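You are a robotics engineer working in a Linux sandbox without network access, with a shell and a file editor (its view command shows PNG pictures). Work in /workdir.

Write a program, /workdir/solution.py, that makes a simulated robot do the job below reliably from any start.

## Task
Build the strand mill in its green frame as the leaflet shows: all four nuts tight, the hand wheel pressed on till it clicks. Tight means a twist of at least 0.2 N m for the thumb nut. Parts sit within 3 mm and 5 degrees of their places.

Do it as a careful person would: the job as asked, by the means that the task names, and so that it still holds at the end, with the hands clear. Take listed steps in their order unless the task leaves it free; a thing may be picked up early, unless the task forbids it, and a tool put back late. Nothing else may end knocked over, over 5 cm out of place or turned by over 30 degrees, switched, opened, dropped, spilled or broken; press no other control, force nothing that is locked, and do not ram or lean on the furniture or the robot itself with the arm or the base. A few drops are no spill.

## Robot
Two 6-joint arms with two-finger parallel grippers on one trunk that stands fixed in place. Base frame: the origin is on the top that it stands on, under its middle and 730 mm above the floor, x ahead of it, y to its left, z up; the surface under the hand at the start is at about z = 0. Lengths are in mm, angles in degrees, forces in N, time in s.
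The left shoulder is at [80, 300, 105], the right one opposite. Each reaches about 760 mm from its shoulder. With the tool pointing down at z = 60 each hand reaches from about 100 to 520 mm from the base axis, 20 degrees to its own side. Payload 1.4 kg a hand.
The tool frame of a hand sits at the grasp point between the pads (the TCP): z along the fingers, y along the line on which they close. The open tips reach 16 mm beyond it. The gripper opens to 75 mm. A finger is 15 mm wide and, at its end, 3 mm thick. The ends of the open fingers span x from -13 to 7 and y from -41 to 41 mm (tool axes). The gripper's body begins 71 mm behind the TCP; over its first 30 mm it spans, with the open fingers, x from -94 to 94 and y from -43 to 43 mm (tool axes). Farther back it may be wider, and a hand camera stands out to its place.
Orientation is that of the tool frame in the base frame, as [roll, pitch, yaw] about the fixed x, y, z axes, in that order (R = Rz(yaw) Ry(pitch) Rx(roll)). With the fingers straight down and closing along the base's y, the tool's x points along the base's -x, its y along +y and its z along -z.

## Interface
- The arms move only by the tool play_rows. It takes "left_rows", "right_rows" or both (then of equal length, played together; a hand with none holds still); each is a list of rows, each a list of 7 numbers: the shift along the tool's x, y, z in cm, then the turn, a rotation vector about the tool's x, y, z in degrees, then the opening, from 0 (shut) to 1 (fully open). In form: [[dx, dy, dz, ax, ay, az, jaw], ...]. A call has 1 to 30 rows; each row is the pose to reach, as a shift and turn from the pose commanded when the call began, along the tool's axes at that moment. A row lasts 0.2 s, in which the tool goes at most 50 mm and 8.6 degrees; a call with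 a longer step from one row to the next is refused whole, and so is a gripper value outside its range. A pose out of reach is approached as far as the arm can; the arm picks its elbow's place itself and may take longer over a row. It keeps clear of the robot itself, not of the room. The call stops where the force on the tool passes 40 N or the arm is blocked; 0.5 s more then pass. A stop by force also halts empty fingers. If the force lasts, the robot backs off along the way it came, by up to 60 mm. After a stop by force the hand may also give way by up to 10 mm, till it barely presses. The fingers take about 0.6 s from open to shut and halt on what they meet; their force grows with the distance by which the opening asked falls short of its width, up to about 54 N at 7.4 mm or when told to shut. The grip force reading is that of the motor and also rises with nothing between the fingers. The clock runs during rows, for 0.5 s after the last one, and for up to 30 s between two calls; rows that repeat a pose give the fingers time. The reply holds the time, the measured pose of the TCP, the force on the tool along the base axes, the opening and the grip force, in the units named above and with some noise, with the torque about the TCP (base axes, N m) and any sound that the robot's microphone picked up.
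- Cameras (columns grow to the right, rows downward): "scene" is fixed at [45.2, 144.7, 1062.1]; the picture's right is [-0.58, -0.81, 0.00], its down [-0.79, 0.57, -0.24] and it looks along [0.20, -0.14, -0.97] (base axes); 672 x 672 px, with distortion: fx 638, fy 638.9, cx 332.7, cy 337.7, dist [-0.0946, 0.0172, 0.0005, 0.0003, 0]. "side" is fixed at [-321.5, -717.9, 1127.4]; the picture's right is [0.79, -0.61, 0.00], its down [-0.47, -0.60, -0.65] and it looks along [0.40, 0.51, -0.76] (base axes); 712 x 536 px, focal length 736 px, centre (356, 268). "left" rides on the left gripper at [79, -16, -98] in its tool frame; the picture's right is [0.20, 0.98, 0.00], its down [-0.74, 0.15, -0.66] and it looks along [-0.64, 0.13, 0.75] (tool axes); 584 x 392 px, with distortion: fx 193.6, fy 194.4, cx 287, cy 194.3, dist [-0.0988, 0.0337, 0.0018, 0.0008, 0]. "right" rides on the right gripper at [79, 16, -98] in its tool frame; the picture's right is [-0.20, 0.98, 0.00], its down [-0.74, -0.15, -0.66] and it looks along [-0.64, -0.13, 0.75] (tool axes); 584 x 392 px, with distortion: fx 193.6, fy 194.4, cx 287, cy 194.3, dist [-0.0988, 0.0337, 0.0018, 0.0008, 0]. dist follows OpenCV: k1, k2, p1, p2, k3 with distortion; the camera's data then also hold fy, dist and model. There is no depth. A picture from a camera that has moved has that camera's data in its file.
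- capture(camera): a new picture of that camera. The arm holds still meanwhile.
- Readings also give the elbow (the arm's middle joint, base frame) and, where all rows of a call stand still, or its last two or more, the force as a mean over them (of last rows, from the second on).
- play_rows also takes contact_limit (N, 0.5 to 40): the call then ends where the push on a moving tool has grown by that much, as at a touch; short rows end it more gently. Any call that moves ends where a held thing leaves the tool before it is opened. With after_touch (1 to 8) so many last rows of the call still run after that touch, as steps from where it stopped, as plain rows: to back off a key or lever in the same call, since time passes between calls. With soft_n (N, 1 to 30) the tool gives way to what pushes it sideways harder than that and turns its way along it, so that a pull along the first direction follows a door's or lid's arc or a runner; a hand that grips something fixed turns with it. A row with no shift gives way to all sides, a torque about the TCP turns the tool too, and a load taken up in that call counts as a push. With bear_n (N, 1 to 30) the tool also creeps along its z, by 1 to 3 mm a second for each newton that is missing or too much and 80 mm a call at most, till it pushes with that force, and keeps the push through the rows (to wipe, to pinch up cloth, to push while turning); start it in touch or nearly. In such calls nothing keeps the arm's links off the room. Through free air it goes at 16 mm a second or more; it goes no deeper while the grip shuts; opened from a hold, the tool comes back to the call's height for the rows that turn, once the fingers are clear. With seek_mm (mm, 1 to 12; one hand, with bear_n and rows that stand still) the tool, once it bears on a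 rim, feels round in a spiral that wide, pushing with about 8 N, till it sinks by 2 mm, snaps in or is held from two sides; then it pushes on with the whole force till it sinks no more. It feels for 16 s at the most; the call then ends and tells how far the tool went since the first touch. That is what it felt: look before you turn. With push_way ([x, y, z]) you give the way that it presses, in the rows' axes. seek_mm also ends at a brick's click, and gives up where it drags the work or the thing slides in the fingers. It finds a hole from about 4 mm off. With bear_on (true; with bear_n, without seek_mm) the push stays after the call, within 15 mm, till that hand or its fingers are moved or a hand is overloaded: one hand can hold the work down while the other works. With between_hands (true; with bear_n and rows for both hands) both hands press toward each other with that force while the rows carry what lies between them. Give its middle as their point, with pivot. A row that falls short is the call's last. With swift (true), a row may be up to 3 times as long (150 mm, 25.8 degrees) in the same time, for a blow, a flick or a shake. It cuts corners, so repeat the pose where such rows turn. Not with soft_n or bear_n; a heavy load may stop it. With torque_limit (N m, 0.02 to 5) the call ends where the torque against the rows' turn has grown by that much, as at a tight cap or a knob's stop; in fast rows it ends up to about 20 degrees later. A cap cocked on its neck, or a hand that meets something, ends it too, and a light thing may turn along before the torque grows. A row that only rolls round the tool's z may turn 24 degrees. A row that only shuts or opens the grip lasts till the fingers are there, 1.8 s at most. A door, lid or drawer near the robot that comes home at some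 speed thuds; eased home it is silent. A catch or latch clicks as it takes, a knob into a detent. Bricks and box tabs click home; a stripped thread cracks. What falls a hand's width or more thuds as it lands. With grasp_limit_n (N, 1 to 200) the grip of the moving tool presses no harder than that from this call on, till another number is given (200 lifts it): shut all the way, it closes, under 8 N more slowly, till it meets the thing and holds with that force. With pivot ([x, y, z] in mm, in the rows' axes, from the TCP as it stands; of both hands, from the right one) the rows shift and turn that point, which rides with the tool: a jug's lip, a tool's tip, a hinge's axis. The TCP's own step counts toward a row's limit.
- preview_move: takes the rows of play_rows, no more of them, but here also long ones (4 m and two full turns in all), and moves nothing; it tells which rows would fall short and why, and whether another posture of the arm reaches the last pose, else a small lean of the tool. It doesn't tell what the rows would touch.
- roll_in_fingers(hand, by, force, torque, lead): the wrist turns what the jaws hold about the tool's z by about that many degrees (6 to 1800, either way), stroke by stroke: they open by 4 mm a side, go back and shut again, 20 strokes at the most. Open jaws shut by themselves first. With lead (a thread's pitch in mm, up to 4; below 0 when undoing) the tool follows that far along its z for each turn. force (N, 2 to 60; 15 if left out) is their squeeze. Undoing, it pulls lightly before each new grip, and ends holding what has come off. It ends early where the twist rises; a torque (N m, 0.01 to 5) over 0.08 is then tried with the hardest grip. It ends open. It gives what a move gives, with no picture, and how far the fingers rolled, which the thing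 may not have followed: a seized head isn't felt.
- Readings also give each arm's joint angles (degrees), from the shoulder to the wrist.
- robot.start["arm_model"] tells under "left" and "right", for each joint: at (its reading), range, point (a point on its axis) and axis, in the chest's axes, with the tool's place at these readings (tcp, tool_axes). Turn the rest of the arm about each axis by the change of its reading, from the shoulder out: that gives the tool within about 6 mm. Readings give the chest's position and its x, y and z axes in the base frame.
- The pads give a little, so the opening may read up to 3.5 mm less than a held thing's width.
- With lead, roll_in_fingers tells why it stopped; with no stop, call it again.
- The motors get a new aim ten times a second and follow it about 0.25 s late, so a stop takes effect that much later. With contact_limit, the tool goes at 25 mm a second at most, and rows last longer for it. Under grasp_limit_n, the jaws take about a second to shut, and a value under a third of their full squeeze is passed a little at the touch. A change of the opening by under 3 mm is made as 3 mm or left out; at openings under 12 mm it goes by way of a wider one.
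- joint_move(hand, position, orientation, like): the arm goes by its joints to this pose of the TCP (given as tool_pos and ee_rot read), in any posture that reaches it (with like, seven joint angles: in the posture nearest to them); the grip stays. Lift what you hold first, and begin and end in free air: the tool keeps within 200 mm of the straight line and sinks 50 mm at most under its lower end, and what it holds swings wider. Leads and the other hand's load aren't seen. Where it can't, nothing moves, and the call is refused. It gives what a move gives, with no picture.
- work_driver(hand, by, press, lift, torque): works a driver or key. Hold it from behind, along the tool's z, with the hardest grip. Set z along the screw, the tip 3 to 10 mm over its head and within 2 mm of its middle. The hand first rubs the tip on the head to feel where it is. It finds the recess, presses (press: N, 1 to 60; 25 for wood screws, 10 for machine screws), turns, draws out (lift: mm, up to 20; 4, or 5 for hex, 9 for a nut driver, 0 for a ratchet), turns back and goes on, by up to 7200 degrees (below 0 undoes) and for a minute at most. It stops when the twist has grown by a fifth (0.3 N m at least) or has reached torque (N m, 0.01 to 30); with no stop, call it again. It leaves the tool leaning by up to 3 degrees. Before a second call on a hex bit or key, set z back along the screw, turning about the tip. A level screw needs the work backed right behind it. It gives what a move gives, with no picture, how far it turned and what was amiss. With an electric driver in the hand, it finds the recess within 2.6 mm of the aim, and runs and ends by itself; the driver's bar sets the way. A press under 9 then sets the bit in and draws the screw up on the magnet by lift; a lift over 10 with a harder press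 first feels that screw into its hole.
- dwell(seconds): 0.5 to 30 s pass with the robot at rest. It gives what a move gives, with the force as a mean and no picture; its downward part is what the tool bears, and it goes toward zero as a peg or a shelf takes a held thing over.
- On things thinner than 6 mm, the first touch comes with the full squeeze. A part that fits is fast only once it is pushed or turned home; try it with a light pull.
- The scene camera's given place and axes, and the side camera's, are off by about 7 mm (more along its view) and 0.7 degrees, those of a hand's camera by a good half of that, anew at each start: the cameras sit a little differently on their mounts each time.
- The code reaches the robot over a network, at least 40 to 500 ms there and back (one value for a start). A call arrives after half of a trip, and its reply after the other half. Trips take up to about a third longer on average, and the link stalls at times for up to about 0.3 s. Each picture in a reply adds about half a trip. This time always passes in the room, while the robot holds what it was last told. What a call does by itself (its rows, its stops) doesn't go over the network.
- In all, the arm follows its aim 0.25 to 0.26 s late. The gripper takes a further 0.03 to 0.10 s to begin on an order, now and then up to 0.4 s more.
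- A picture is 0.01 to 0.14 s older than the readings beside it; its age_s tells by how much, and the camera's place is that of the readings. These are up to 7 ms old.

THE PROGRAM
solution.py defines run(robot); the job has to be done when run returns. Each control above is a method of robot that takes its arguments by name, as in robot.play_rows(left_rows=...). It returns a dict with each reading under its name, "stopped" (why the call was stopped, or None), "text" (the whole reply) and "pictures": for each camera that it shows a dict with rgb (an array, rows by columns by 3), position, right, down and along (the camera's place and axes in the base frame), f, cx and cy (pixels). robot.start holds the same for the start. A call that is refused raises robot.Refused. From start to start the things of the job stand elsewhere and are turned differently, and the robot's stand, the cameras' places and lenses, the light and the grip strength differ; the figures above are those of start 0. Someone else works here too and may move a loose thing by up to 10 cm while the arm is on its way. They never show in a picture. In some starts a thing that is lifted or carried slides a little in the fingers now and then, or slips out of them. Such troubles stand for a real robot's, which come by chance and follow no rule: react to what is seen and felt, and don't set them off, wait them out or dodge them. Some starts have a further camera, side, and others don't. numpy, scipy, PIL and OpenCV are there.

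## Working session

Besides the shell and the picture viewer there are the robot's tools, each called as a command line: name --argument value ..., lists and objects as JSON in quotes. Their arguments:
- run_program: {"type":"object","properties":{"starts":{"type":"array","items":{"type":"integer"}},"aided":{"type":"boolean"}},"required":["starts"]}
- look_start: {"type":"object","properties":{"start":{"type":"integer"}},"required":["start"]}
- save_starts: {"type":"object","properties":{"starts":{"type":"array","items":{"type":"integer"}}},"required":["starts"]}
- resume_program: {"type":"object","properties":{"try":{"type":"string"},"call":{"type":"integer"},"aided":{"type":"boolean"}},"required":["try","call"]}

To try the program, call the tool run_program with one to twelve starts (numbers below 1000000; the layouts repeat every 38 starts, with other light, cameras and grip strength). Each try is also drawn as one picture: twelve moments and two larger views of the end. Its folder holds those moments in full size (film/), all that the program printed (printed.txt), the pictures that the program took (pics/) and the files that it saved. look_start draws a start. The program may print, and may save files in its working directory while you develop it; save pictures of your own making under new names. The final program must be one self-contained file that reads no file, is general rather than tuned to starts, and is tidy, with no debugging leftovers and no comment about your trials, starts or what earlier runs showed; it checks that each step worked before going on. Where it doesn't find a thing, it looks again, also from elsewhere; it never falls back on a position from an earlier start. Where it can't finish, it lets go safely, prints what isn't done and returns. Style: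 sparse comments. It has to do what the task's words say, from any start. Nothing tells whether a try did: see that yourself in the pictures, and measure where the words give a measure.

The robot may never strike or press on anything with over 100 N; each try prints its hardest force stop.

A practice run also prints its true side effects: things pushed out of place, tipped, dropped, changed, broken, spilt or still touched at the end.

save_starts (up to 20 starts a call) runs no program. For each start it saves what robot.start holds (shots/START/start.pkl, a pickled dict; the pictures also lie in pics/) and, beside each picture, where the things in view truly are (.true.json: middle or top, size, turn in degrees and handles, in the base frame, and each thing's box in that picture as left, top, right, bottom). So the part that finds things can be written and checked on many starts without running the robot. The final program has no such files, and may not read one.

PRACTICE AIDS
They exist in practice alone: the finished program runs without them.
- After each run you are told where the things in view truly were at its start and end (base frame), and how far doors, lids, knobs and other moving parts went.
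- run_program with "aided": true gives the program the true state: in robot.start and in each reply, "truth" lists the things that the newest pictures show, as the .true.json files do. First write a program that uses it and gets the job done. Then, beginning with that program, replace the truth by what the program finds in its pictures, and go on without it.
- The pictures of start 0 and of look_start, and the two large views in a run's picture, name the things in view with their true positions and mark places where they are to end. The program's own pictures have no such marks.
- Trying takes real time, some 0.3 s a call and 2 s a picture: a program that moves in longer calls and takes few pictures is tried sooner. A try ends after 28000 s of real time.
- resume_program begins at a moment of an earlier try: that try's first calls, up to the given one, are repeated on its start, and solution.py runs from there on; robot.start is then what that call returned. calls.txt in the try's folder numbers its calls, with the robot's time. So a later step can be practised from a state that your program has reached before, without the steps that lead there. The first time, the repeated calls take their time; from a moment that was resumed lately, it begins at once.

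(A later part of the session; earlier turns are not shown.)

```bash
cd /workdir; ls; ls dev; wc -l dev/*.py
```

```text
dev
m1.png
pics
runs
shots
solution.py
start0
arm.py
ba.py
base.py
bench.py
cal.pkl
chain.py
dbg.py
e1.py
e2.py
e3.py
e4.py
f1.py
f2.py
find.py
fing.pkl
fr.pkl
fr2.pkl
fr3.pkl
geo.py
grip.pkl
kin.py
lib.py
mills.pkl
mont.py
p1.py
parts.py
plan.py
r1.py
room.py
see.py
stats.pkl
t1.py
t10.py
t11.py
t12.py
t13.py
t14.py
t2.py
t3.py
t4.py
t5.py
t6.py
t7.py
t8.py
t9.py
v1.py
v2.py
   169 dev/arm.py
    46 dev/ba.py
    34 dev/base.py
   248 dev/bench.py
    87 dev/chain.py
    29 dev/dbg.py
    19 dev/e1.py
    47 dev/e2.py
    28 dev/e3.py
    26 dev/e4.py
    34 dev/f1.py
    30 dev/f2.py
   146 dev/find.py
   126 dev/geo.py
    45 dev/kin.py
     2 dev/lib.py
    13 dev/mont.py
    39 dev/p1.py
    99 dev/parts.py
    86 dev/plan.py
    11 dev/r1.py
    72 dev/room.py
   257 dev/see.py
    21 dev/t1.py
    26 dev/t10.py
    17 dev/t11.py
    31 dev/t12.py
    33 dev/t13.py
    23 dev/t14.py
    18 dev/t2.py
    23 dev/t3.py
    17 dev/t4.py
    32 dev/t5.py
    20 dev/t6.py
    42 dev/t7.py
    23 dev/t8.py
    24 dev/t9.py
     8 dev/v1.py
     8 dev/v2.py
  2059 total
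```

```bash
cd /workdir/dev; cat geo.py see.py
```

```text
import itertools
from functools import cached_property

import cv2
import numpy as np
from scipy.sparse.csgraph import dijkstra
from scipy.spatial import ConvexHull
from scipy.spatial.transform import Rotation

# ---------------------------------------------------------------- poses (mm, degrees)

EX, EY, EZ = np.eye(3)
DOWN = np.diag([-1.0, 1.0, -1.0])
inv = np.linalg.inv
norm = np.linalg.norm


def rot(v):
    return Rotation.from_rotvec(v, degrees=True).as_matrix()


def rotvec(R):
    return Rotation.from_matrix(R[..., :3, :3]).as_rotvec(degrees=True)


def pose(p=(0, 0, 0), R=None):
    T = np.eye(4)
    T[:3, 3] = p
    if R is not None:
        T[:3, :3] = R
    return T


def flat(x, y, z=0.0, yaw=0.0):
    return pose((x, y, z), rot(EZ * yaw))


def twist(x):
    T = np.tile(np.eye(4), x.shape[:-1] + (1, 1))
    T[..., :3, :3], T[..., :3, 3] = rot(x[..., 3:]), x[..., :3]
    return T


def untwist(T):
    return np.concatenate([T[..., :3, 3], rotvec(T)], -1)


def carry(T, p):
    return np.asarray(p) @ T[..., :3, :3].swapaxes(-1, -2) + (T[:3, 3] if T.ndim == 2 else T[..., None, :3, 3])


def shifted(T, d):
    return pose(d) @ T


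def heading(T):
    return np.degrees(np.arctan2(T[1, 0], T[0, 0]))


def unit(v):
    return v / np.maximum(norm(v, axis=-1, keepdims=True), 1e-9)


def ramp(x, a, b):
    return np.clip((x - a) / (b - a), 0, 1)


# ---------------------------------------------------------------- shapes

class Solid:
    """A convex solid, less any convex cuts."""

    def __init__(self, points, paint, bevel=0.0, cuts=()):
        self.points = np.asarray(points, float)
        self.paint, self.bevel, self.cuts = paint, bevel, cuts
        hull = ConvexHull(self.points)
        planes = np.unique(hull.equations.round(6), axis=0)
        self.normals, self.offsets = planes[:, :3], -planes[:, 3]
        self.middle = (self.points.min(0) + self.points.max(0)) / 2
        self.radius = norm(self.points - self.middle, axis=1).max()
        edges = []
        for i, around in enumerate(hull.neighbors):
            for k, j in enumerate(around):
                n, m = hull.equations[i, :3], hull.equations[j, :3]
                if j > i and n @ m < 0.99999:
                    edges.append([*self.points[np.delete(hull.simplices[i], k)], n, m])
        self.edges = np.array(edges)

    def span(self, eye, rays):
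        slope = rays @ self.normals.T
        slope[np.abs(slope) < 1e-9] = 1e-9
        t = (self.offsets - self.normals @ eye) / slope
        near, far = np.where(slope < 0, t, -1e9), np.where(slope > 0, t, 1e9)
        return near.max(1), far.min(1), self.normals[near.argmax(1)], self.normals[far.argmin(1)]

    def hit(self, eye, rays):
        near, far, normal, _ = self.span(eye, rays)
        spans = [cut.span(eye, rays) for cut in self.cuts]
        for enter, leave, _, wall in spans * min(2, len(spans)):
            inside = (enter <= near + 1e-4) & (leave > near)
            near, normal = np.where(inside, leave, near), np.where(inside[:, None], -wall, normal)
        return np.where((near < far - 1e-3) & (near > 0), near, np.inf), normal


def prism(outline, lo, hi, paint=None, axis=2, **more):
    points = np.array([[a, b, c] for a, b in outline for c in (lo, hi)])
    return Solid(points[:, ([2, 0, 1], [0, 2, 1], [0, 1, 2])[axis]], paint, **more)


def box(xs, ys, zs, paint=None, **more):
    return prism([(x, y) for x in xs for y in ys], *zs, paint, **more)


def ring(a, b, r, sides=24, phase=0.0):
    angles = np.radians(phase + np.arange(sides) * 360 / sides)
    return np.c_[a + r * np.cos(angles), b + r * np.sin(angles)]


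def pm(x):
    return -x, x


def wire(solids, spacing):
    """Points along the edges of solids."""
    points = np.vstack([np.linspace(a, b, int(norm(b - a) / spacing) + 2) for s in solids for a, b, _, _ in s.edges])
    return points[np.unique(np.round(points / spacing * 2), axis=0, return_index=True)[1]]

# ---------------------------------------------------------------- pictures

PAINTS = ("green", "brass", "black", "steel", "red", "blue", "brown", "wood", "finger")


def likeness(rgb):
    """How much each colour (scaled so that the table is 1) looks like each paint."""
    logs = np.log(rgb + 0.04)
    u, v = logs[..., 0] - logs[..., 1], logs[..., 2] - logs[..., 1]
    light, strength, hue = rgb.mean(-1), np.hypot(u, v), np.degrees(np.arctan2(-v, u))

    def tint(middle, width, faint, full):
        return ramp(strength, faint, full) * ramp(np.abs((hue - middle + 180) % 360 - 180), width + 5, width - 5)

    grey = ramp(np.hypot(u, v - 0.03), 0.3, 0.15)
    dark = grey * ramp(light, 0.62, 0.42)
    return np.stack([tint(160, 38, 0.11, 0.22), tint(80, 20, 0.25, 0.5), dark, grey * ramp(light, 0.15, 0.3),
                     tint(8, 18, 0.3, 0.55), tint(-120, 28, 0.18, 0.35), tint(40, 14, 0.15, 0.28),
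                     tint(59, 16, 0.13, 0.24), dark], -1)


class Shot:
    """A picture with its lens; self.T is the camera's pose as far as it is known."""

    def __init__(self, picture):
        axes = np.column_stack([picture[k] for k in ("right", "down", "along")])
        u, _, vt = np.linalg.svd(axes)
        self.T = pose(picture["position"], u @ vt)
        self.focal = np.array([picture["f"], picture.get("fy", picture["f"])])
        self.centre = np.array([picture["cx"], picture["cy"]]) - 0.5
        self.dist = np.array(picture.get("dist", np.zeros(5)), float)
        rgb = np.asarray(picture["rgb"], np.float32)
        self.size = np.array(rgb.shape[1::-1])
        some = rgb[::4, ::4].reshape(-1, 3) + 1
        pale = some[some.min(1) > 0.7 * some.max(1)]
        pale = pale[pale[:, 1] >= 0.55 * np.percentile(pale[:, 1], 90)]
        self.rgb = rgb / np.median(pale, axis=0)
        self.hidden = np.zeros(rgb.shape[:2], bool)

    @cached_property
    def masks(self):
        return dict(zip(PAINTS, likeness(cv2.GaussianBlur(self.rgb, (0, 0), 0.6)).astype(np.float32).transpose(2, 0, 1)))

    def pixels(self, p):
        """Pixels of points given in the camera's axes."""
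        xy = p[..., :2] / np.maximum(p[..., 2:], 1e-3)
        xy = xy * np.minimum(1, 2.2 / np.maximum(norm(xy, axis=-1, keepdims=True), 1e-9))
        x, y = xy[..., 0], xy[..., 1]
        k1, k2, p1, p2, k3 = self.dist
        r = x * x + y * y
        bent = np.stack([x * k + 2 * p1 * x * y + p2 * (r + 2 * x * x),
                         y * k + p1 * (r + 2 * y * y) + 2 * p2 * x * y], -1)
        return bent * self.focal + self.centre

    def project(self, p):
        return self.pixels(carry(inv(self.T), p))

    def rays(self, uv):
        """Unit rays, in the camera's axes, through pixels."""
        uv = np.asarray(uv, float)
        ray = np.concatenate([(uv - self.centre) / self.focal, np.ones_like(uv[..., :1])], -1)
        for _ in range(12):
            ray[..., :2] += 0.8 * (uv - self.pixels(ray)) / self.focal
        return unit(ray)

    def on_plane(self, uv, z):
        ray = self.rays(uv) @ self.T[:3, :3].T
        return self.T[:3, 3] + ray * (z - self.T[2, 3]) / np.minimum(ray[..., 2:], -1e-3)

    def shows(self, uv, margin=3):
        return ((uv >= margin) & (uv <= self.size - 1 - margin)).all(-1)

    def colours(self, uv, image=None):
        uv = np.asarray(uv, np.float32)
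        image = self.rgb if image is None else image
        if not uv.size:
            return np.zeros(uv.shape[:-1] + image.shape[2:])
        grid = uv.reshape(len(uv), -1, 2)
        out = cv2.remap(image, grid[..., 0], grid[..., 1], cv2.INTER_CUBIC, borderMode=cv2.BORDER_REPLICATE)
        return np.maximum(out, 0).reshape(uv.shape[:-1] + image.shape[2:])


def cast(scene, rays):
    """Depth, normal, paint and item that unit rays meet in a scene of (solids, pose in the camera)."""
    depth, normal = np.full(len(rays), np.inf), np.zeros((len(rays), 3))
    paint, item = np.full(len(rays), -1), np.full(len(rays), -1)
    for i, (solids, T) in enumerate(scene):
        eye, local = inv(T)[:3, 3], rays @ T[:3, :3]
        for solid in solids:
            to = solid.middle - eye
            near = np.flatnonzero(to @ to - (local @ to) ** 2 < solid.radius ** 2)
            if len(near):
                t, n = solid.hit(eye, local[near])
                closer = t < depth[near]
                k = near[closer]
                depth[k], normal[k] = t[closer], n[closer] @ T[:3, :3].T
                paint[k], item[k] = PAINTS.index(solid.paint), i
    return depth, normal, paint, item


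class Outline:
    """Points along the edges of one item of a scene that a shot should show."""

    def __init__(self, shot, scene, index, spacing=2.5):
        solids, T = scene[index]
        eye = inv(T)[:3, 3]
        parts = [(s, s.bevel, 1) for s in solids] + [(c, 0.0, -1) for s in solids for c in s.cuts]
        a, b, n, m = np.concatenate([s.edges for s, _, _ in parts]).transpose(1, 0, 2)
        bevel, sign, source = np.concatenate([[(r, g, i)] * len(s.edges) for i, (s, r, g) in enumerate(parts)]).T
        facing_n, facing_m = ((eye - a) * n).sum(1) > 0, ((eye - a) * m).sum(1) > 0
        rim, sharp = facing_n != facing_m, (n * m).sum(1) < 0.8
        wanted = np.where(sign > 0, rim | sharp & facing_n, sharp)
        length = norm(b - a, axis=1) * shot.focal[0] / np.maximum(norm((a + b) / 2 - eye, axis=1), 30)
        count = np.ceil(length / spacing).astype(int) * wanted
        e = np.repeat(np.arange(len(a)), count)
        share = (np.arange(len(e)) - (np.cumsum(count) - count)[e] + 0.5) / count[e]
        p, along = a[e] + (b - a)[e] * share[:, None], unit(b - a)[e]
        seen = shot.shows(shot.pixels(carry(T, p))) & (carry(T, p)[:, 2] > 12)
        e, p, along = e[seen], p[seen], along[seen]
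        across = unit(np.cross(along, p - eye))
        across *= np.where((across * (n + m)[e]).sum(1) < 0, -1, 1)[:, None]
        far = norm(p - eye, axis=1)
        pixel = (far / shot.focal[0])[:, None]
        rays = np.concatenate([unit(carry(T, p + across * d)) for d in (-0.01, 0.01, -2 * pixel, 2 * pixel)])
        depth, normal, paint, item = (x.reshape(4, len(p), *x.shape[1:]) for x in cast(scene, rays))
        depth = np.minimum(depth, 1e4)
        real = (np.abs(depth[:2].min(0) - far) < 0.3) & (
            (np.abs(depth[0] - depth[1]) > 1) | ((normal[0] * normal[1]).sum(1) < 0.8) | (paint[0] != paint[1]))
        real &= (paint[0] == paint[2]) & (paint[1] == paint[3])
        inset = bevel[e] * rim[e] * sharp[e] * (np.abs((across * n[e]).sum(1)) + np.abs((across * m[e]).sum(1)) - 1)
        self.points = (p - across * np.maximum(inset, 0)[:, None])[real]
        self.along, self.across, self.paints = along[real], across[real], paint[:2, real].T
        self.weight = np.minimum(1, length[e] / count[e] / spacing * 1.3)[real]
        self.edge, self.share, self.source = e[real], share[seen][real], source[e][real].astype(int)
        self.rim = (np.abs(depth[0] - depth[1]) > 1)[real]

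    def match(self, shot, T, reach):
        """Looks across each point, so many pixels either way, for the edge in the picture."""
        uv = shot.pixels(carry(T, self.points))
        tangent = unit(shot.pixels(carry(T, self.points + 0.05 * self.along)) - uv)
        normal = tangent[:, ::-1] * (1, -1)
        normal *= np.sign(((shot.pixels(carry(T, self.points + 0.05 * self.across)) - uv) * normal).sum(1))[:, None]
        steps = np.arange(-2 * reach - 4, 2 * reach + 5) / 2
        line = uv[:, None] + steps[:, None] * normal[:, None]
        strip = sum(shot.colours(line + k * tangent[:, None]) for k in (-0.8, 0, 0.8)) / 3
        light = strip ** 2.2
        slope = norm(light[:, 4:-2] - light[:, 2:-4], axis=2)
        like = likeness(strip)
        rows = np.arange(len(uv))
        sides = []
        for side, part in enumerate((np.s_[:-8], np.s_[8:])):
            own, other = self.paints[:, side], self.paints[:, 1 - side]
            sides.append(np.where((own >= 0)[:, None], like[rows, part, own], 1 - 0.7 * like[rows, part, other]))
        left, mid, right = slope[:, :-2], slope[:, 1:-1], slope[:, 2:]
        contrast = norm(strip[:, 5:-3] - strip[:, 3:-5], axis=2) / (0.25 + strip[:, 4:-4].mean(2))
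        score = ((mid >= left) & (mid > right)) * np.sqrt(contrast) * sides[0] * sides[1]
        score *= np.exp(-(steps[4:-4] / reach) ** 2) * shot.shows(line[:, 4:-4])
        k = score.argmax(1)
        left, mid, right = left[rows, k], mid[rows, k], right[rows, k]
        offset = steps[4:-4][k] + np.clip(0.25 * (left - right) / np.minimum(left - 2 * mid + right, -1e-6), -0.25, 0.25)
        self.found, self.normal = uv + offset[:, None] * normal, normal
        self.trust = ramp(contrast[rows, k], 0.04, 0.25) * (sides[0] * sides[1])[rows, k] * (score[rows, k] > 0)
        self.trust *= self.weight * np.where(self.paints[:, 0] == self.paints[:, 1], 0.3, 1)

    def miss(self, shot, T):
        return ((shot.pixels(carry(T, self.points)) - self.found) * self.normal).sum(1)

    def slopes(self, shot, T):
        """How the misses change with a twist of the item."""
        p = carry(T, self.points)
        uv = shot.pixels(p)
        grad = np.stack([((shot.pixels(p + 0.01 * d) - uv) * self.normal).sum(1) / 0.01 for d in T[:3, :3].T], 1)
        return np.c_[grad, np.radians(np.cross(self.points, grad))]


def adjoint(T):
    """Maps a twist in T's axes to the axes that T is given in."""
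    R = T[:3, :3]
    return np.block([[R, np.radians(np.cross(T[:3, 3], R.T).T)], [np.zeros((3, 3)), R]])


def spread(mm, degrees):
    return np.diag(np.r_[np.ones(3) * mm, np.ones(3) * degrees])


class Fit:
    """Lays one item of a scene onto the edges of a shot; doubt's columns are the twists that it may take."""

    def __init__(self, shot, scene, index, doubt, reaches=(4, 2, 2), mean=None):
        scene = list(scene)
        solids, T = scene[index]
        mean = T if mean is None else mean
        z = np.linalg.lstsq(doubt, untwist(inv(mean) @ T), rcond=None)[0]
        self.info, self.score, self.count = np.zeros((6, 6)), 0.0, 0.0
        for reach in reaches:
            scene[index] = solids, T
            self.outline = edge = Outline(shot, scene, index, max(2.5, reach / 2) if len(solids) > 8 else 1.5)
            if len(edge.points) < 8:
                break
            edge.match(shot, T, reach)
            for scale in np.array([1, 0.6, 0.35, 0.25]) * reach:
                miss, J = edge.miss(shot, T), edge.slopes(shot, T)
                weight = edge.trust / (1 + (miss / scale) ** 2) ** 2 / (0.3 * reach) ** 2
                self.info = J.T @ (J * weight[:, None])
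                z -= np.linalg.solve(doubt.T @ self.info @ doubt + np.eye(len(z)), doubt.T @ J.T @ (weight * miss) + z)
                T = mean @ twist(doubt @ z)
            self.count = (edge.trust * np.exp(-(edge.miss(shot, T) / 0.7) ** 2)).sum()
            self.score = self.count / (edge.weight * np.where(edge.paints[:, 0] == edge.paints[:, 1], 0.1, 1)).sum()
        self.T, self.surprise = T, norm(z)


def outline_of(shot, solid, T):
    """A solid's silhouette as a polygon in eighths of a pixel."""
    p = carry(T, solid.points)
    if p[:, 2].max() < 10:
        return None
    if solid.radius > 0.12 * p[:, 2].min():
        p = carry(T, np.linspace(solid.edges[:, 0], solid.edges[:, 1], 5).reshape(-1, 3))
    return cv2.convexHull((shot.pixels(p[p[:, 2] > 5]) * 8).astype(np.int32))


def silhouette(shot, scene, grow=0):
    mask = np.zeros(shot.hidden.shape, np.uint8)
    for solids, T in scene:
        for polygon in (outline_of(shot, solid, T) for solid in solids):
            if polygon is not None:
                cv2.fillConvexPoly(mask, polygon, 1, shift=3)
    return cv2.dilate(mask, np.ones((2 * grow + 1,) * 2, np.uint8)) > 0


def cover(shot, solids, T, reach):
    """Turns a pose about the lens till the solids cover their paints best; gives the gain, the share met and the pose."""
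    drawn = [(s, outline_of(shot, s, T)) for s in sorted(solids, key=lambda s: carry(T, s.middle)[2] - s.middle[2], reverse=True)]
    if any(polygon is None for _, polygon in drawn):
        return 0.0, 0.0, T
    corners = np.vstack([polygon for _, polygon in drawn])[:, 0] // 8
    lo, hi = np.maximum(corners.min(0) - 5, 0), np.minimum(corners.max(0) + 6, shot.size)
    if (hi - lo).min() < 8:
        return 0.0, 0.0, T
    labels = np.zeros((hi - lo)[::-1], np.uint8)
    for solid, polygon in drawn:
        cv2.fillConvexPoly(labels, (polygon - lo * 8).astype(np.int32), PAINTS.index(solid.paint) + 1, shift=3)
    around = cv2.dilate(labels, np.ones((9, 9), np.uint8)) > cv2.dilate(labels, np.ones((3, 3), np.uint8)) * 16
    start, stop = np.maximum(lo - reach, 0), np.minimum(hi + reach, shot.size)
    window = np.s_[start[1]:stop[1], start[0]:stop[0]]
    gain, area = 0.0, 1
    for paint in {s.paint for s in solids} - {"steel"}:
        inside = labels == PAINTS.index(paint) + 1
        mask, seen = shot.masks[paint][window], ~shot.hidden[window]
        gain += cv2.matchTemplate((2 * mask - 1) * seen, inside.astype(np.float32), cv2.TM_CCORR)
        gain -= cv2.matchTemplate(mask * seen, around.astype(np.float32), cv2.TM_CCORR) / 2
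        area += inside.sum()
    _, best, _, at = cv2.minMaxLoc(gain)
    old, new = shot.rays([(lo + hi) / 2, (lo + hi) / 2 + start + at - lo])
    return best, best / area, pose(R=rot(np.degrees(np.cross(old, new)))) @ T
```

```bash
cd /workdir/dev; cat parts.py chain.py room.py
```

```text
# ---------------------------------------------------------------- the kit, in the mill's axes:
# x from the guide's pocket toward the towers, y along the rollers (the wheel is at -y), z up

TOWER_Y, STUD_X, SLOT_Z, POST_Z, STUD_Z, POCKET_X = 45.0, 26.0, 44.0, 127.0, 146.0, -58.0
SHAFT_END = -78.5
TIP, PAD = 16.0, 6.0


def frame_shape():
    solids = [box((-74.7, 49.7), pm(79.7), (0, 10), "green", bevel=1.5),
              box((-68, -48), pm(27), (10, 30.7), "green", bevel=1.5, cuts=[box((-61.6, -54.4), pm(20.6), (10, 30.7))])]
    for s in (-1, 1):
        ys = s * 39, s * 51
        solids.append(box(pm(37), ys, (10, SLOT_Z), "green", bevel=1.5))
        for t in (-1, 1):
            solids += [box((t * 10.3, t * 37), ys, (SLOT_Z, POST_Z), "green", bevel=1.5),
                       prism(ring(t * STUD_X, s * TOWER_Y, 2.9, 16), POST_Z, STUD_Z - 0.3, "steel"),
                       prism(ring(t * 50.5 - 12.5, s * 68, 6.7, 6), 10, 14.7, "steel")]
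    return solids


def block_shape(height, paint, grooves):
    cuts = [box((s * 9.85, s * 14.5), pm(6.45), pm(height / 2)) for s in (-1, 1)]
    cuts += [prism([(x, s * (height / 2 + z)) for x, z in ring(0, 0, 5.5, 20) if z < 1e-6], *pm(9.4), axis=1)
             for s in grooves]
    return [box(pm(14.5), pm(9.4), pm(height / 2), paint, bevel=0.4, cuts=cuts)]


def roller_shape(paint, end):
    return [prism(ring(0, 0, 15, 32), -34, 34, paint, axis=1, bevel=0.5),
            prism(ring(0, 0, 5), end, 56.5, "steel", axis=1, bevel=0.8)]


def bore(x, y, r, lo, hi, axis=2):
    return prism(ring(x, y, r, 16), lo, hi, axis=axis)


FRAME = frame_shape()
CRADLE = [box(pm(55), pm(60), (0, 6), "wood")] + [
    box(pm(52), (s * 42, s * 50), (6, 26), "wood", cuts=[box((x - 6, x + 6), (s * 42, s * 50), (20, 26)) for x in pm(32)])
    for s in (-1, 1)]
RACK = [box(pm(29), pm(52), (0, 4.6), "wood")] + [box((s * 12, s * 18), pm(50), (4.6, 14), "wood") for s in (-1, 1)]
STAND = [box(pm(16), pm(36), (0, 19.8), "wood", bevel=1)]


def turns(axis, count):
    return np.array([pose(R=rot(axis * 360 * k / count)) for k in range(count)])


def product(a, b):
    return (a[:, None] @ b).reshape(-1, 4, 4)


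class Kind:
    """A sort of part: its shape, the turns that leave it the same, how it can lie and how it can be pinched."""

    def __init__(self, name, solids, same, rests, pinches, mass=0.0):
        self.name, self.solids, self.same, self.mass = name, solids, same, mass
        self.paint = solids[0].paint
        self.corners = np.vstack([s.points for s in solids])
        self.rests = [pose(EZ * -(self.corners @ rot(v).T)[:, 2].min(), rot(v)) for v in rests]
        grasps, widths, costs = [], [], []
        for axis, width, spot, cost in pinches:
            along = EY if axis[2] else EZ
            start = np.column_stack([np.cross(axis, along), axis, along])
            for angle in np.arange(0, 360, 7.5):
                R = rot(axis * angle) @ start
                grasps.append(pose(np.array(spot) - (TIP - PAD) * R[:, 2], R))
                widths.append(width)
                costs.append(cost)
        self.grasps, self.widths, self.costs = np.array(grasps), np.array(widths), np.array(costs)


def block_pinches(height, ends):
    return [(EY, 18.8, (0, 0, s * (height / 2 - depth)), 0.0) for s in ends for depth in (4, 7)] + [
        (EY, 18.8, (0, 0, 0), 0.5), (EX, 29, (0, 0, 0), 6.0), (EZ, height, (0, 0, 0), 6.0)]


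HALF_X, HALF_Y, HALF_Z = (turns(axis, 2) for axis in np.eye(3))
UPRIGHT, OVER, ON_X, ON_Y = (0, 0, 0), (0, 180, 0), (0, 90, 0), (90, 0, 0)
BRASS = Kind("brass block", block_shape(26, "brass", (1,)), HALF_Z, (UPRIGHT, OVER, ON_X, ON_Y),
             block_pinches(26, (1, -1)), 0.09)
SPACER = Kind("spacer block", block_shape(31, "black", (1, -1)), product(HALF_Z, HALF_Y), (UPRIGHT, ON_X, ON_Y),
              block_pinches(31, (1,)))
STEEL = Kind("steel roller", roller_shape("steel", SHAFT_END), turns(EY, 36), (UPRIGHT,),
             [(s * EX, 30, (0, y, 0), abs(y) / 10) for s in (1, -1) for y in (0, -10, 10)], 0.4)
RED = Kind("red roller", roller_shape("red", -56.5), product(turns(EY, 36), HALF_Z), (UPRIGHT,),
           [(EX, 30, (0, y, 0), abs(y) / 10) for y in (0, -10, 10)], 0.12)
BAR = Kind("clamp bar", [box(pm(38), pm(9), pm(4), "steel", bevel=0.5, cuts=[bore(x, 0, 3.9, -4, 4) for x in pm(STUD_X)])],
           product(HALF_Z, HALF_Y), (UPRIGHT, ON_Y), [(EY, 18, (0, 0, 3), 0.0), (EZ, 8, (0, 0, 0), 6.0)], 0.08)
NUT = Kind("thumb nut", [prism(ring(0, 0, 13, 12, 15), -8, 8, "black", cuts=[bore(0, 0, 3.3, -8, 8)])],
           product(turns(EZ, 12), HALF_Y), (UPRIGHT, ON_Y), [(EY, 25.1, (0, 0, 2), 0.0), (EZ, 16, (0, 0, 0), 6.0)])
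WHEEL = Kind("hand wheel", [prism(ring(0, 0, 27, 40), -7, 7, "brown", bevel=1),
                            prism(ring(0, 0, 9.5), -25, -7, "brown", cuts=[bore(0, 0, 5, -25, -7)])],
             turns(EZ, 36), (UPRIGHT, OVER), [(EY, 54, (0, 0, 0), 0.0)])
GUIDE = Kind("strand guide", [box(pm(3), pm(20), pm(41), "blue", bevel=0.5,
                                  cuts=[bore(y, 30, 2.25, -3, 3, axis=0) for y in (-12, 0, 12)])],
             HALF_Z, (ON_X,), [(EY, 40, (0, 0, z), 0.0) for z in (32, 20)] + [(EX, 6, (0, 0, 30), 1.0)])

# ---------------------------------------------------------------- the arm's geometry, from the foot of its first axis

LINKS = ((0, 0, 0), (20, 0, 105), (0, 0, 264), (245.05, 0, 59.9), (0, 0, -74), (0, 0, 0))
AXES = (2, 1, 1, 1, 0, 2)
FLANGE = pose((-44, 0, -166.3), DOWN)
LOWEST = np.array([-140, -55, -62, -178, -88, -118])
HIGHEST = np.array([140, 118, 85, -2, 88, 118])
MASSES = ((1, (0, 0, 132), 1.4), (2, (122, 0, 30), 1.0), (3, (0, 0, -37), 0.45), (4, (0, 0, -20), 0.4),
          (5, (0, 0, -66), 0.7))


def chain(q):
    """Poses of the six links and the tool, for any array of joint angles."""
    q = np.radians(q)
    T, out = np.eye(4), []
    for j, (link, axis) in enumerate(zip(LINKS, AXES)):
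        step = np.tile(pose(link), q.shape[:-1] + (1, 1))
        a, b = (axis + 1) % 3, (axis + 2) % 3
        step[..., a, a] = step[..., b, b] = np.cos(q[..., j])
        step[..., b, a] = np.sin(q[..., j])
        step[..., a, b] = -step[..., b, a]
        T = T @ step
        out.append(T)
    return np.stack(out + [T @ FLANGE], -3)


def joints(T):
    """Joint angles for any array of tool poses; beyond reach the elbow's angle is out of its range."""
    wrist = T @ inv(FLANGE)
    x, y, z = (wrist[..., k, 3] for k in range(3))
    swing = np.arctan2(y, x)
    c, s = np.cos(swing)[..., None], np.sin(swing)[..., None]
    ahead, side = c * wrist[..., 0, :3] + s * wrist[..., 1, :3], c * wrist[..., 1, :3] - s * wrist[..., 0, :3]
    pitch = np.arctan2(ahead[..., 2], wrist[..., 2, 2])
    pitch = np.where(pitch > 2, pitch - 2 * np.pi, pitch)
    r = np.hypot(x, y) - LINKS[4][2] * np.sin(pitch) - LINKS[1][0]
    h = z - LINKS[4][2] * np.cos(pitch) - LINKS[1][2]
    upper, fore = LINKS[2][2], norm(LINKS[3])
    bend = np.arccos(np.clip((r * r + h * h - upper ** 2 - fore ** 2) / (2 * upper * fore), -1, 1))
    shoulder = np.arctan2(r, h) - np.arctan2(fore * np.sin(bend), upper + fore * np.cos(bend))
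    elbow = bend - np.arctan2(LINKS[3][0], LINKS[3][2])
    return np.degrees(np.stack([swing, shoulder, elbow, pitch - shoulder - elbow, -np.arcsin(np.clip(side[..., 2], -1, 1)),
                                np.arctan2(side[..., 0], side[..., 1])], -1))


def leeway(q):
    return np.minimum(q - LOWEST, HIGHEST - q).min(-1)


def gravity(q, load):
    """Torque of the arm's weight and its load on each joint, in N m."""
    links = chain(q)
    torque = np.zeros(np.shape(q))
    for link, at, mass in MASSES + ((6, (0, 0, 0), load),):
        centre = links[..., link, :3, :] @ (*at, 1)
        for j in range(min(link + 1, 6)):
            moment = np.cross(centre - links[..., j, :3, 3], -0.00981 * mass * EZ)
            torque[..., j] += (moment * links[..., j, :3, AXES[j]]).sum(-1)
    return torque


def finger_shape(side):
    levels = [[(6.3, 0, 16.6), (-6.4, 0, 16.6), (5.3, 3.4, 16.6), (-5.4, 3.4, 16.6)]]
    for z, front, back, ridge, thick in ((-3, 8.2, -27, 0.8, 9.5), (-25, 4.2, -46.5, 3.9, 15.7),
                                         (-52, 4.7, -75, 2.6, 28.4), (-66, 4.7, -90, 2.6, 32)):
        y = 0.063 * (15 - z)
        levels.append([(front, y, z), (back, y, z), (ridge, thick, z), (back + 3, y + 3, z)])
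    return [Solid(np.array(a + b) * (1, side, 1), "finger") for a, b in zip(levels, levels[1:])]


FINGERS = {side: finger_shape(side) for side in (-1, 1)}
PALM = [box((-94, 5), pm(45), (-101, -65), "finger")]
WRIST = [prism(ring(-44, 0, 31, 8), -135, -101, "finger"), box((-15, 80), pm(14), (-134, -114), "finger"),
         box((70, 100), pm(30), (-124, -88), "finger")]
LIMBS = ([prism(ring(5, 0, 50, 8), 0, 140, "finger")],
         [box(pm(34), pm(42), (-30, 298), "finger")],
         [box((-35, 90), pm(45), (-35, 95), "finger"), box((90, 280), pm(36), (25, 95), "finger")],
         [box((-35, 92), pm(36), (-108, 0), "finger")],
         [box(pm(34), pm(34), (-40, 34), "finger")])
FOOT = [box(pm(38), pm(102), (0, 12), "finger"), box(pm(40), pm(42), (0, 70), "finger")]
MAST = [prism(ring(0, 0, 50, 12), 0, 65, "finger"), prism(ring(0, 0, 36, 8), 65, 120, "finger"),
        Solid([(x + dx, y, z) for x, y in ring(0, 0, 28, 8) for dx, z in ((5, 100), (-160, 560))], "finger")]


def hand_scene(T, gap):
    return [(FINGERS[side], T @ pose(EY * side * gap / 2)) for side in (-1, 1)] + [(PALM, T)]

# ---------------------------------------------------------------- keeping clear

class Hull:
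    """Convex solids as planes, corners and points along their edges."""

    def __init__(self, solids, spacing=8):
        self.planes = [np.c_[s.normals, -s.offsets].astype(np.float32) for s in solids]
        self.corners = np.vstack([s.points for s in solids])
        self.lo, self.hi = self.corners.min(0), self.corners.max(0)
        self.wires = {fine: wire(solids, spacing * (1 if fine else 2.5)) for fine in (False, True)}

    def distance(self, points, horizon):
        """For each set of points, how near it comes."""
        flatted = points.reshape(-1, 3)
        near = np.flatnonzero(((flatted > self.lo - horizon) & (flatted < self.hi + horizon)).all(1))
        out = np.full(len(flatted), horizon, np.float32)
        if len(near):
            lifted = np.vstack([flatted[near].T, np.ones(len(near))]).astype(np.float32)
            out[near] = np.minimum(np.min([(planes @ lifted).max(0) for planes in self.planes], 0), horizon)
        return out.reshape(points.shape[:-1]).min(-1)


HULLS = {}


def hull(solids):
    if id(solids) not in HULLS:
        HULLS[id(solids)] = solids, Hull(solids, 4 if solids in FINGERS.values() else 20 if solids in LIMBS else 8)
    return HULLS[id(solids)][1]


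class Room:
    """The table and a list of (solids, pose, room to leave) as obstacles."""
    HORIZON = 24

    def __init__(self, items):
        self.items = [(hull(solids), inv(T), pad) for solids, T, pad in items]
        corners = [carry(T, hull(solids).corners) for solids, T, _ in items]
        self.corners = corners
        self.lo = np.array([c.min(0) - pad for c, (_, _, pad) in zip(corners, items)])
        self.hi = np.array([c.max(0) + pad for c, (_, _, pad) in zip(corners, items)])

    def distance(self, solids, poses, fine=True, want=0):
        """How much room, over what it wants, a body has in each pose."""
        body, horizon = hull(solids), self.HORIZON + want
        cloud = carry(poses, body.wires[fine])
        out = np.minimum(cloud[..., 2].min(1), horizon)
        lo, hi = cloud.min(1)[:, None] - horizon, cloud.max(1)[:, None] + horizon
        near = ((self.lo < hi) & (self.hi > lo)).all(2)
        for k in np.flatnonzero(near.any(0)):
            (other, into, pad), rows = self.items[k], near[:, k]
            out[rows] = np.min([out[rows], other.distance(carry(into, cloud[rows]), horizon + pad) - pad,
                                body.distance(carry(inv(poses[rows]), self.corners[k]), horizon + pad) - pad], 0)
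        return out - want

    def clearance(self, arm, tools, gap, held=None, fine=True, enough=-np.inf):
        """The room that the arm has at each tool pose; held is (solids, pose in the tool)."""
        tools = np.reshape(tools, (-1, 4, 4))
        links = arm.foot @ chain(joints(inv(arm.foot) @ tools))
        bodies = [(PALM, tools, 3), (WRIST, tools, 6)]
        bodies += [(FINGERS[side], tools @ pose(EY * side * gap / 2), 0) for side in (-1, 1)]
        bodies += [(LIMBS[k], links[:, k], 10) for k in (3, 2)] + ([(held[0], tools @ held[1], 0)] if held else [])
        room = np.full(len(tools), float(self.HORIZON))
        for solids, poses, want in bodies:
            room = np.minimum(room, self.distance(solids, poses, fine, want))
            if np.any(room < enough):
                return room
        hand = carry(tools, np.vstack([hull(solids).wires[False] for solids in (PALM, WRIST, *FINGERS.values())]))
        for k in (0, 1):
            room = np.minimum(room, hull(LIMBS[k]).distance(carry(inv(links[:, k]), hand), self.HORIZON + 10) - 10)
        return room
```

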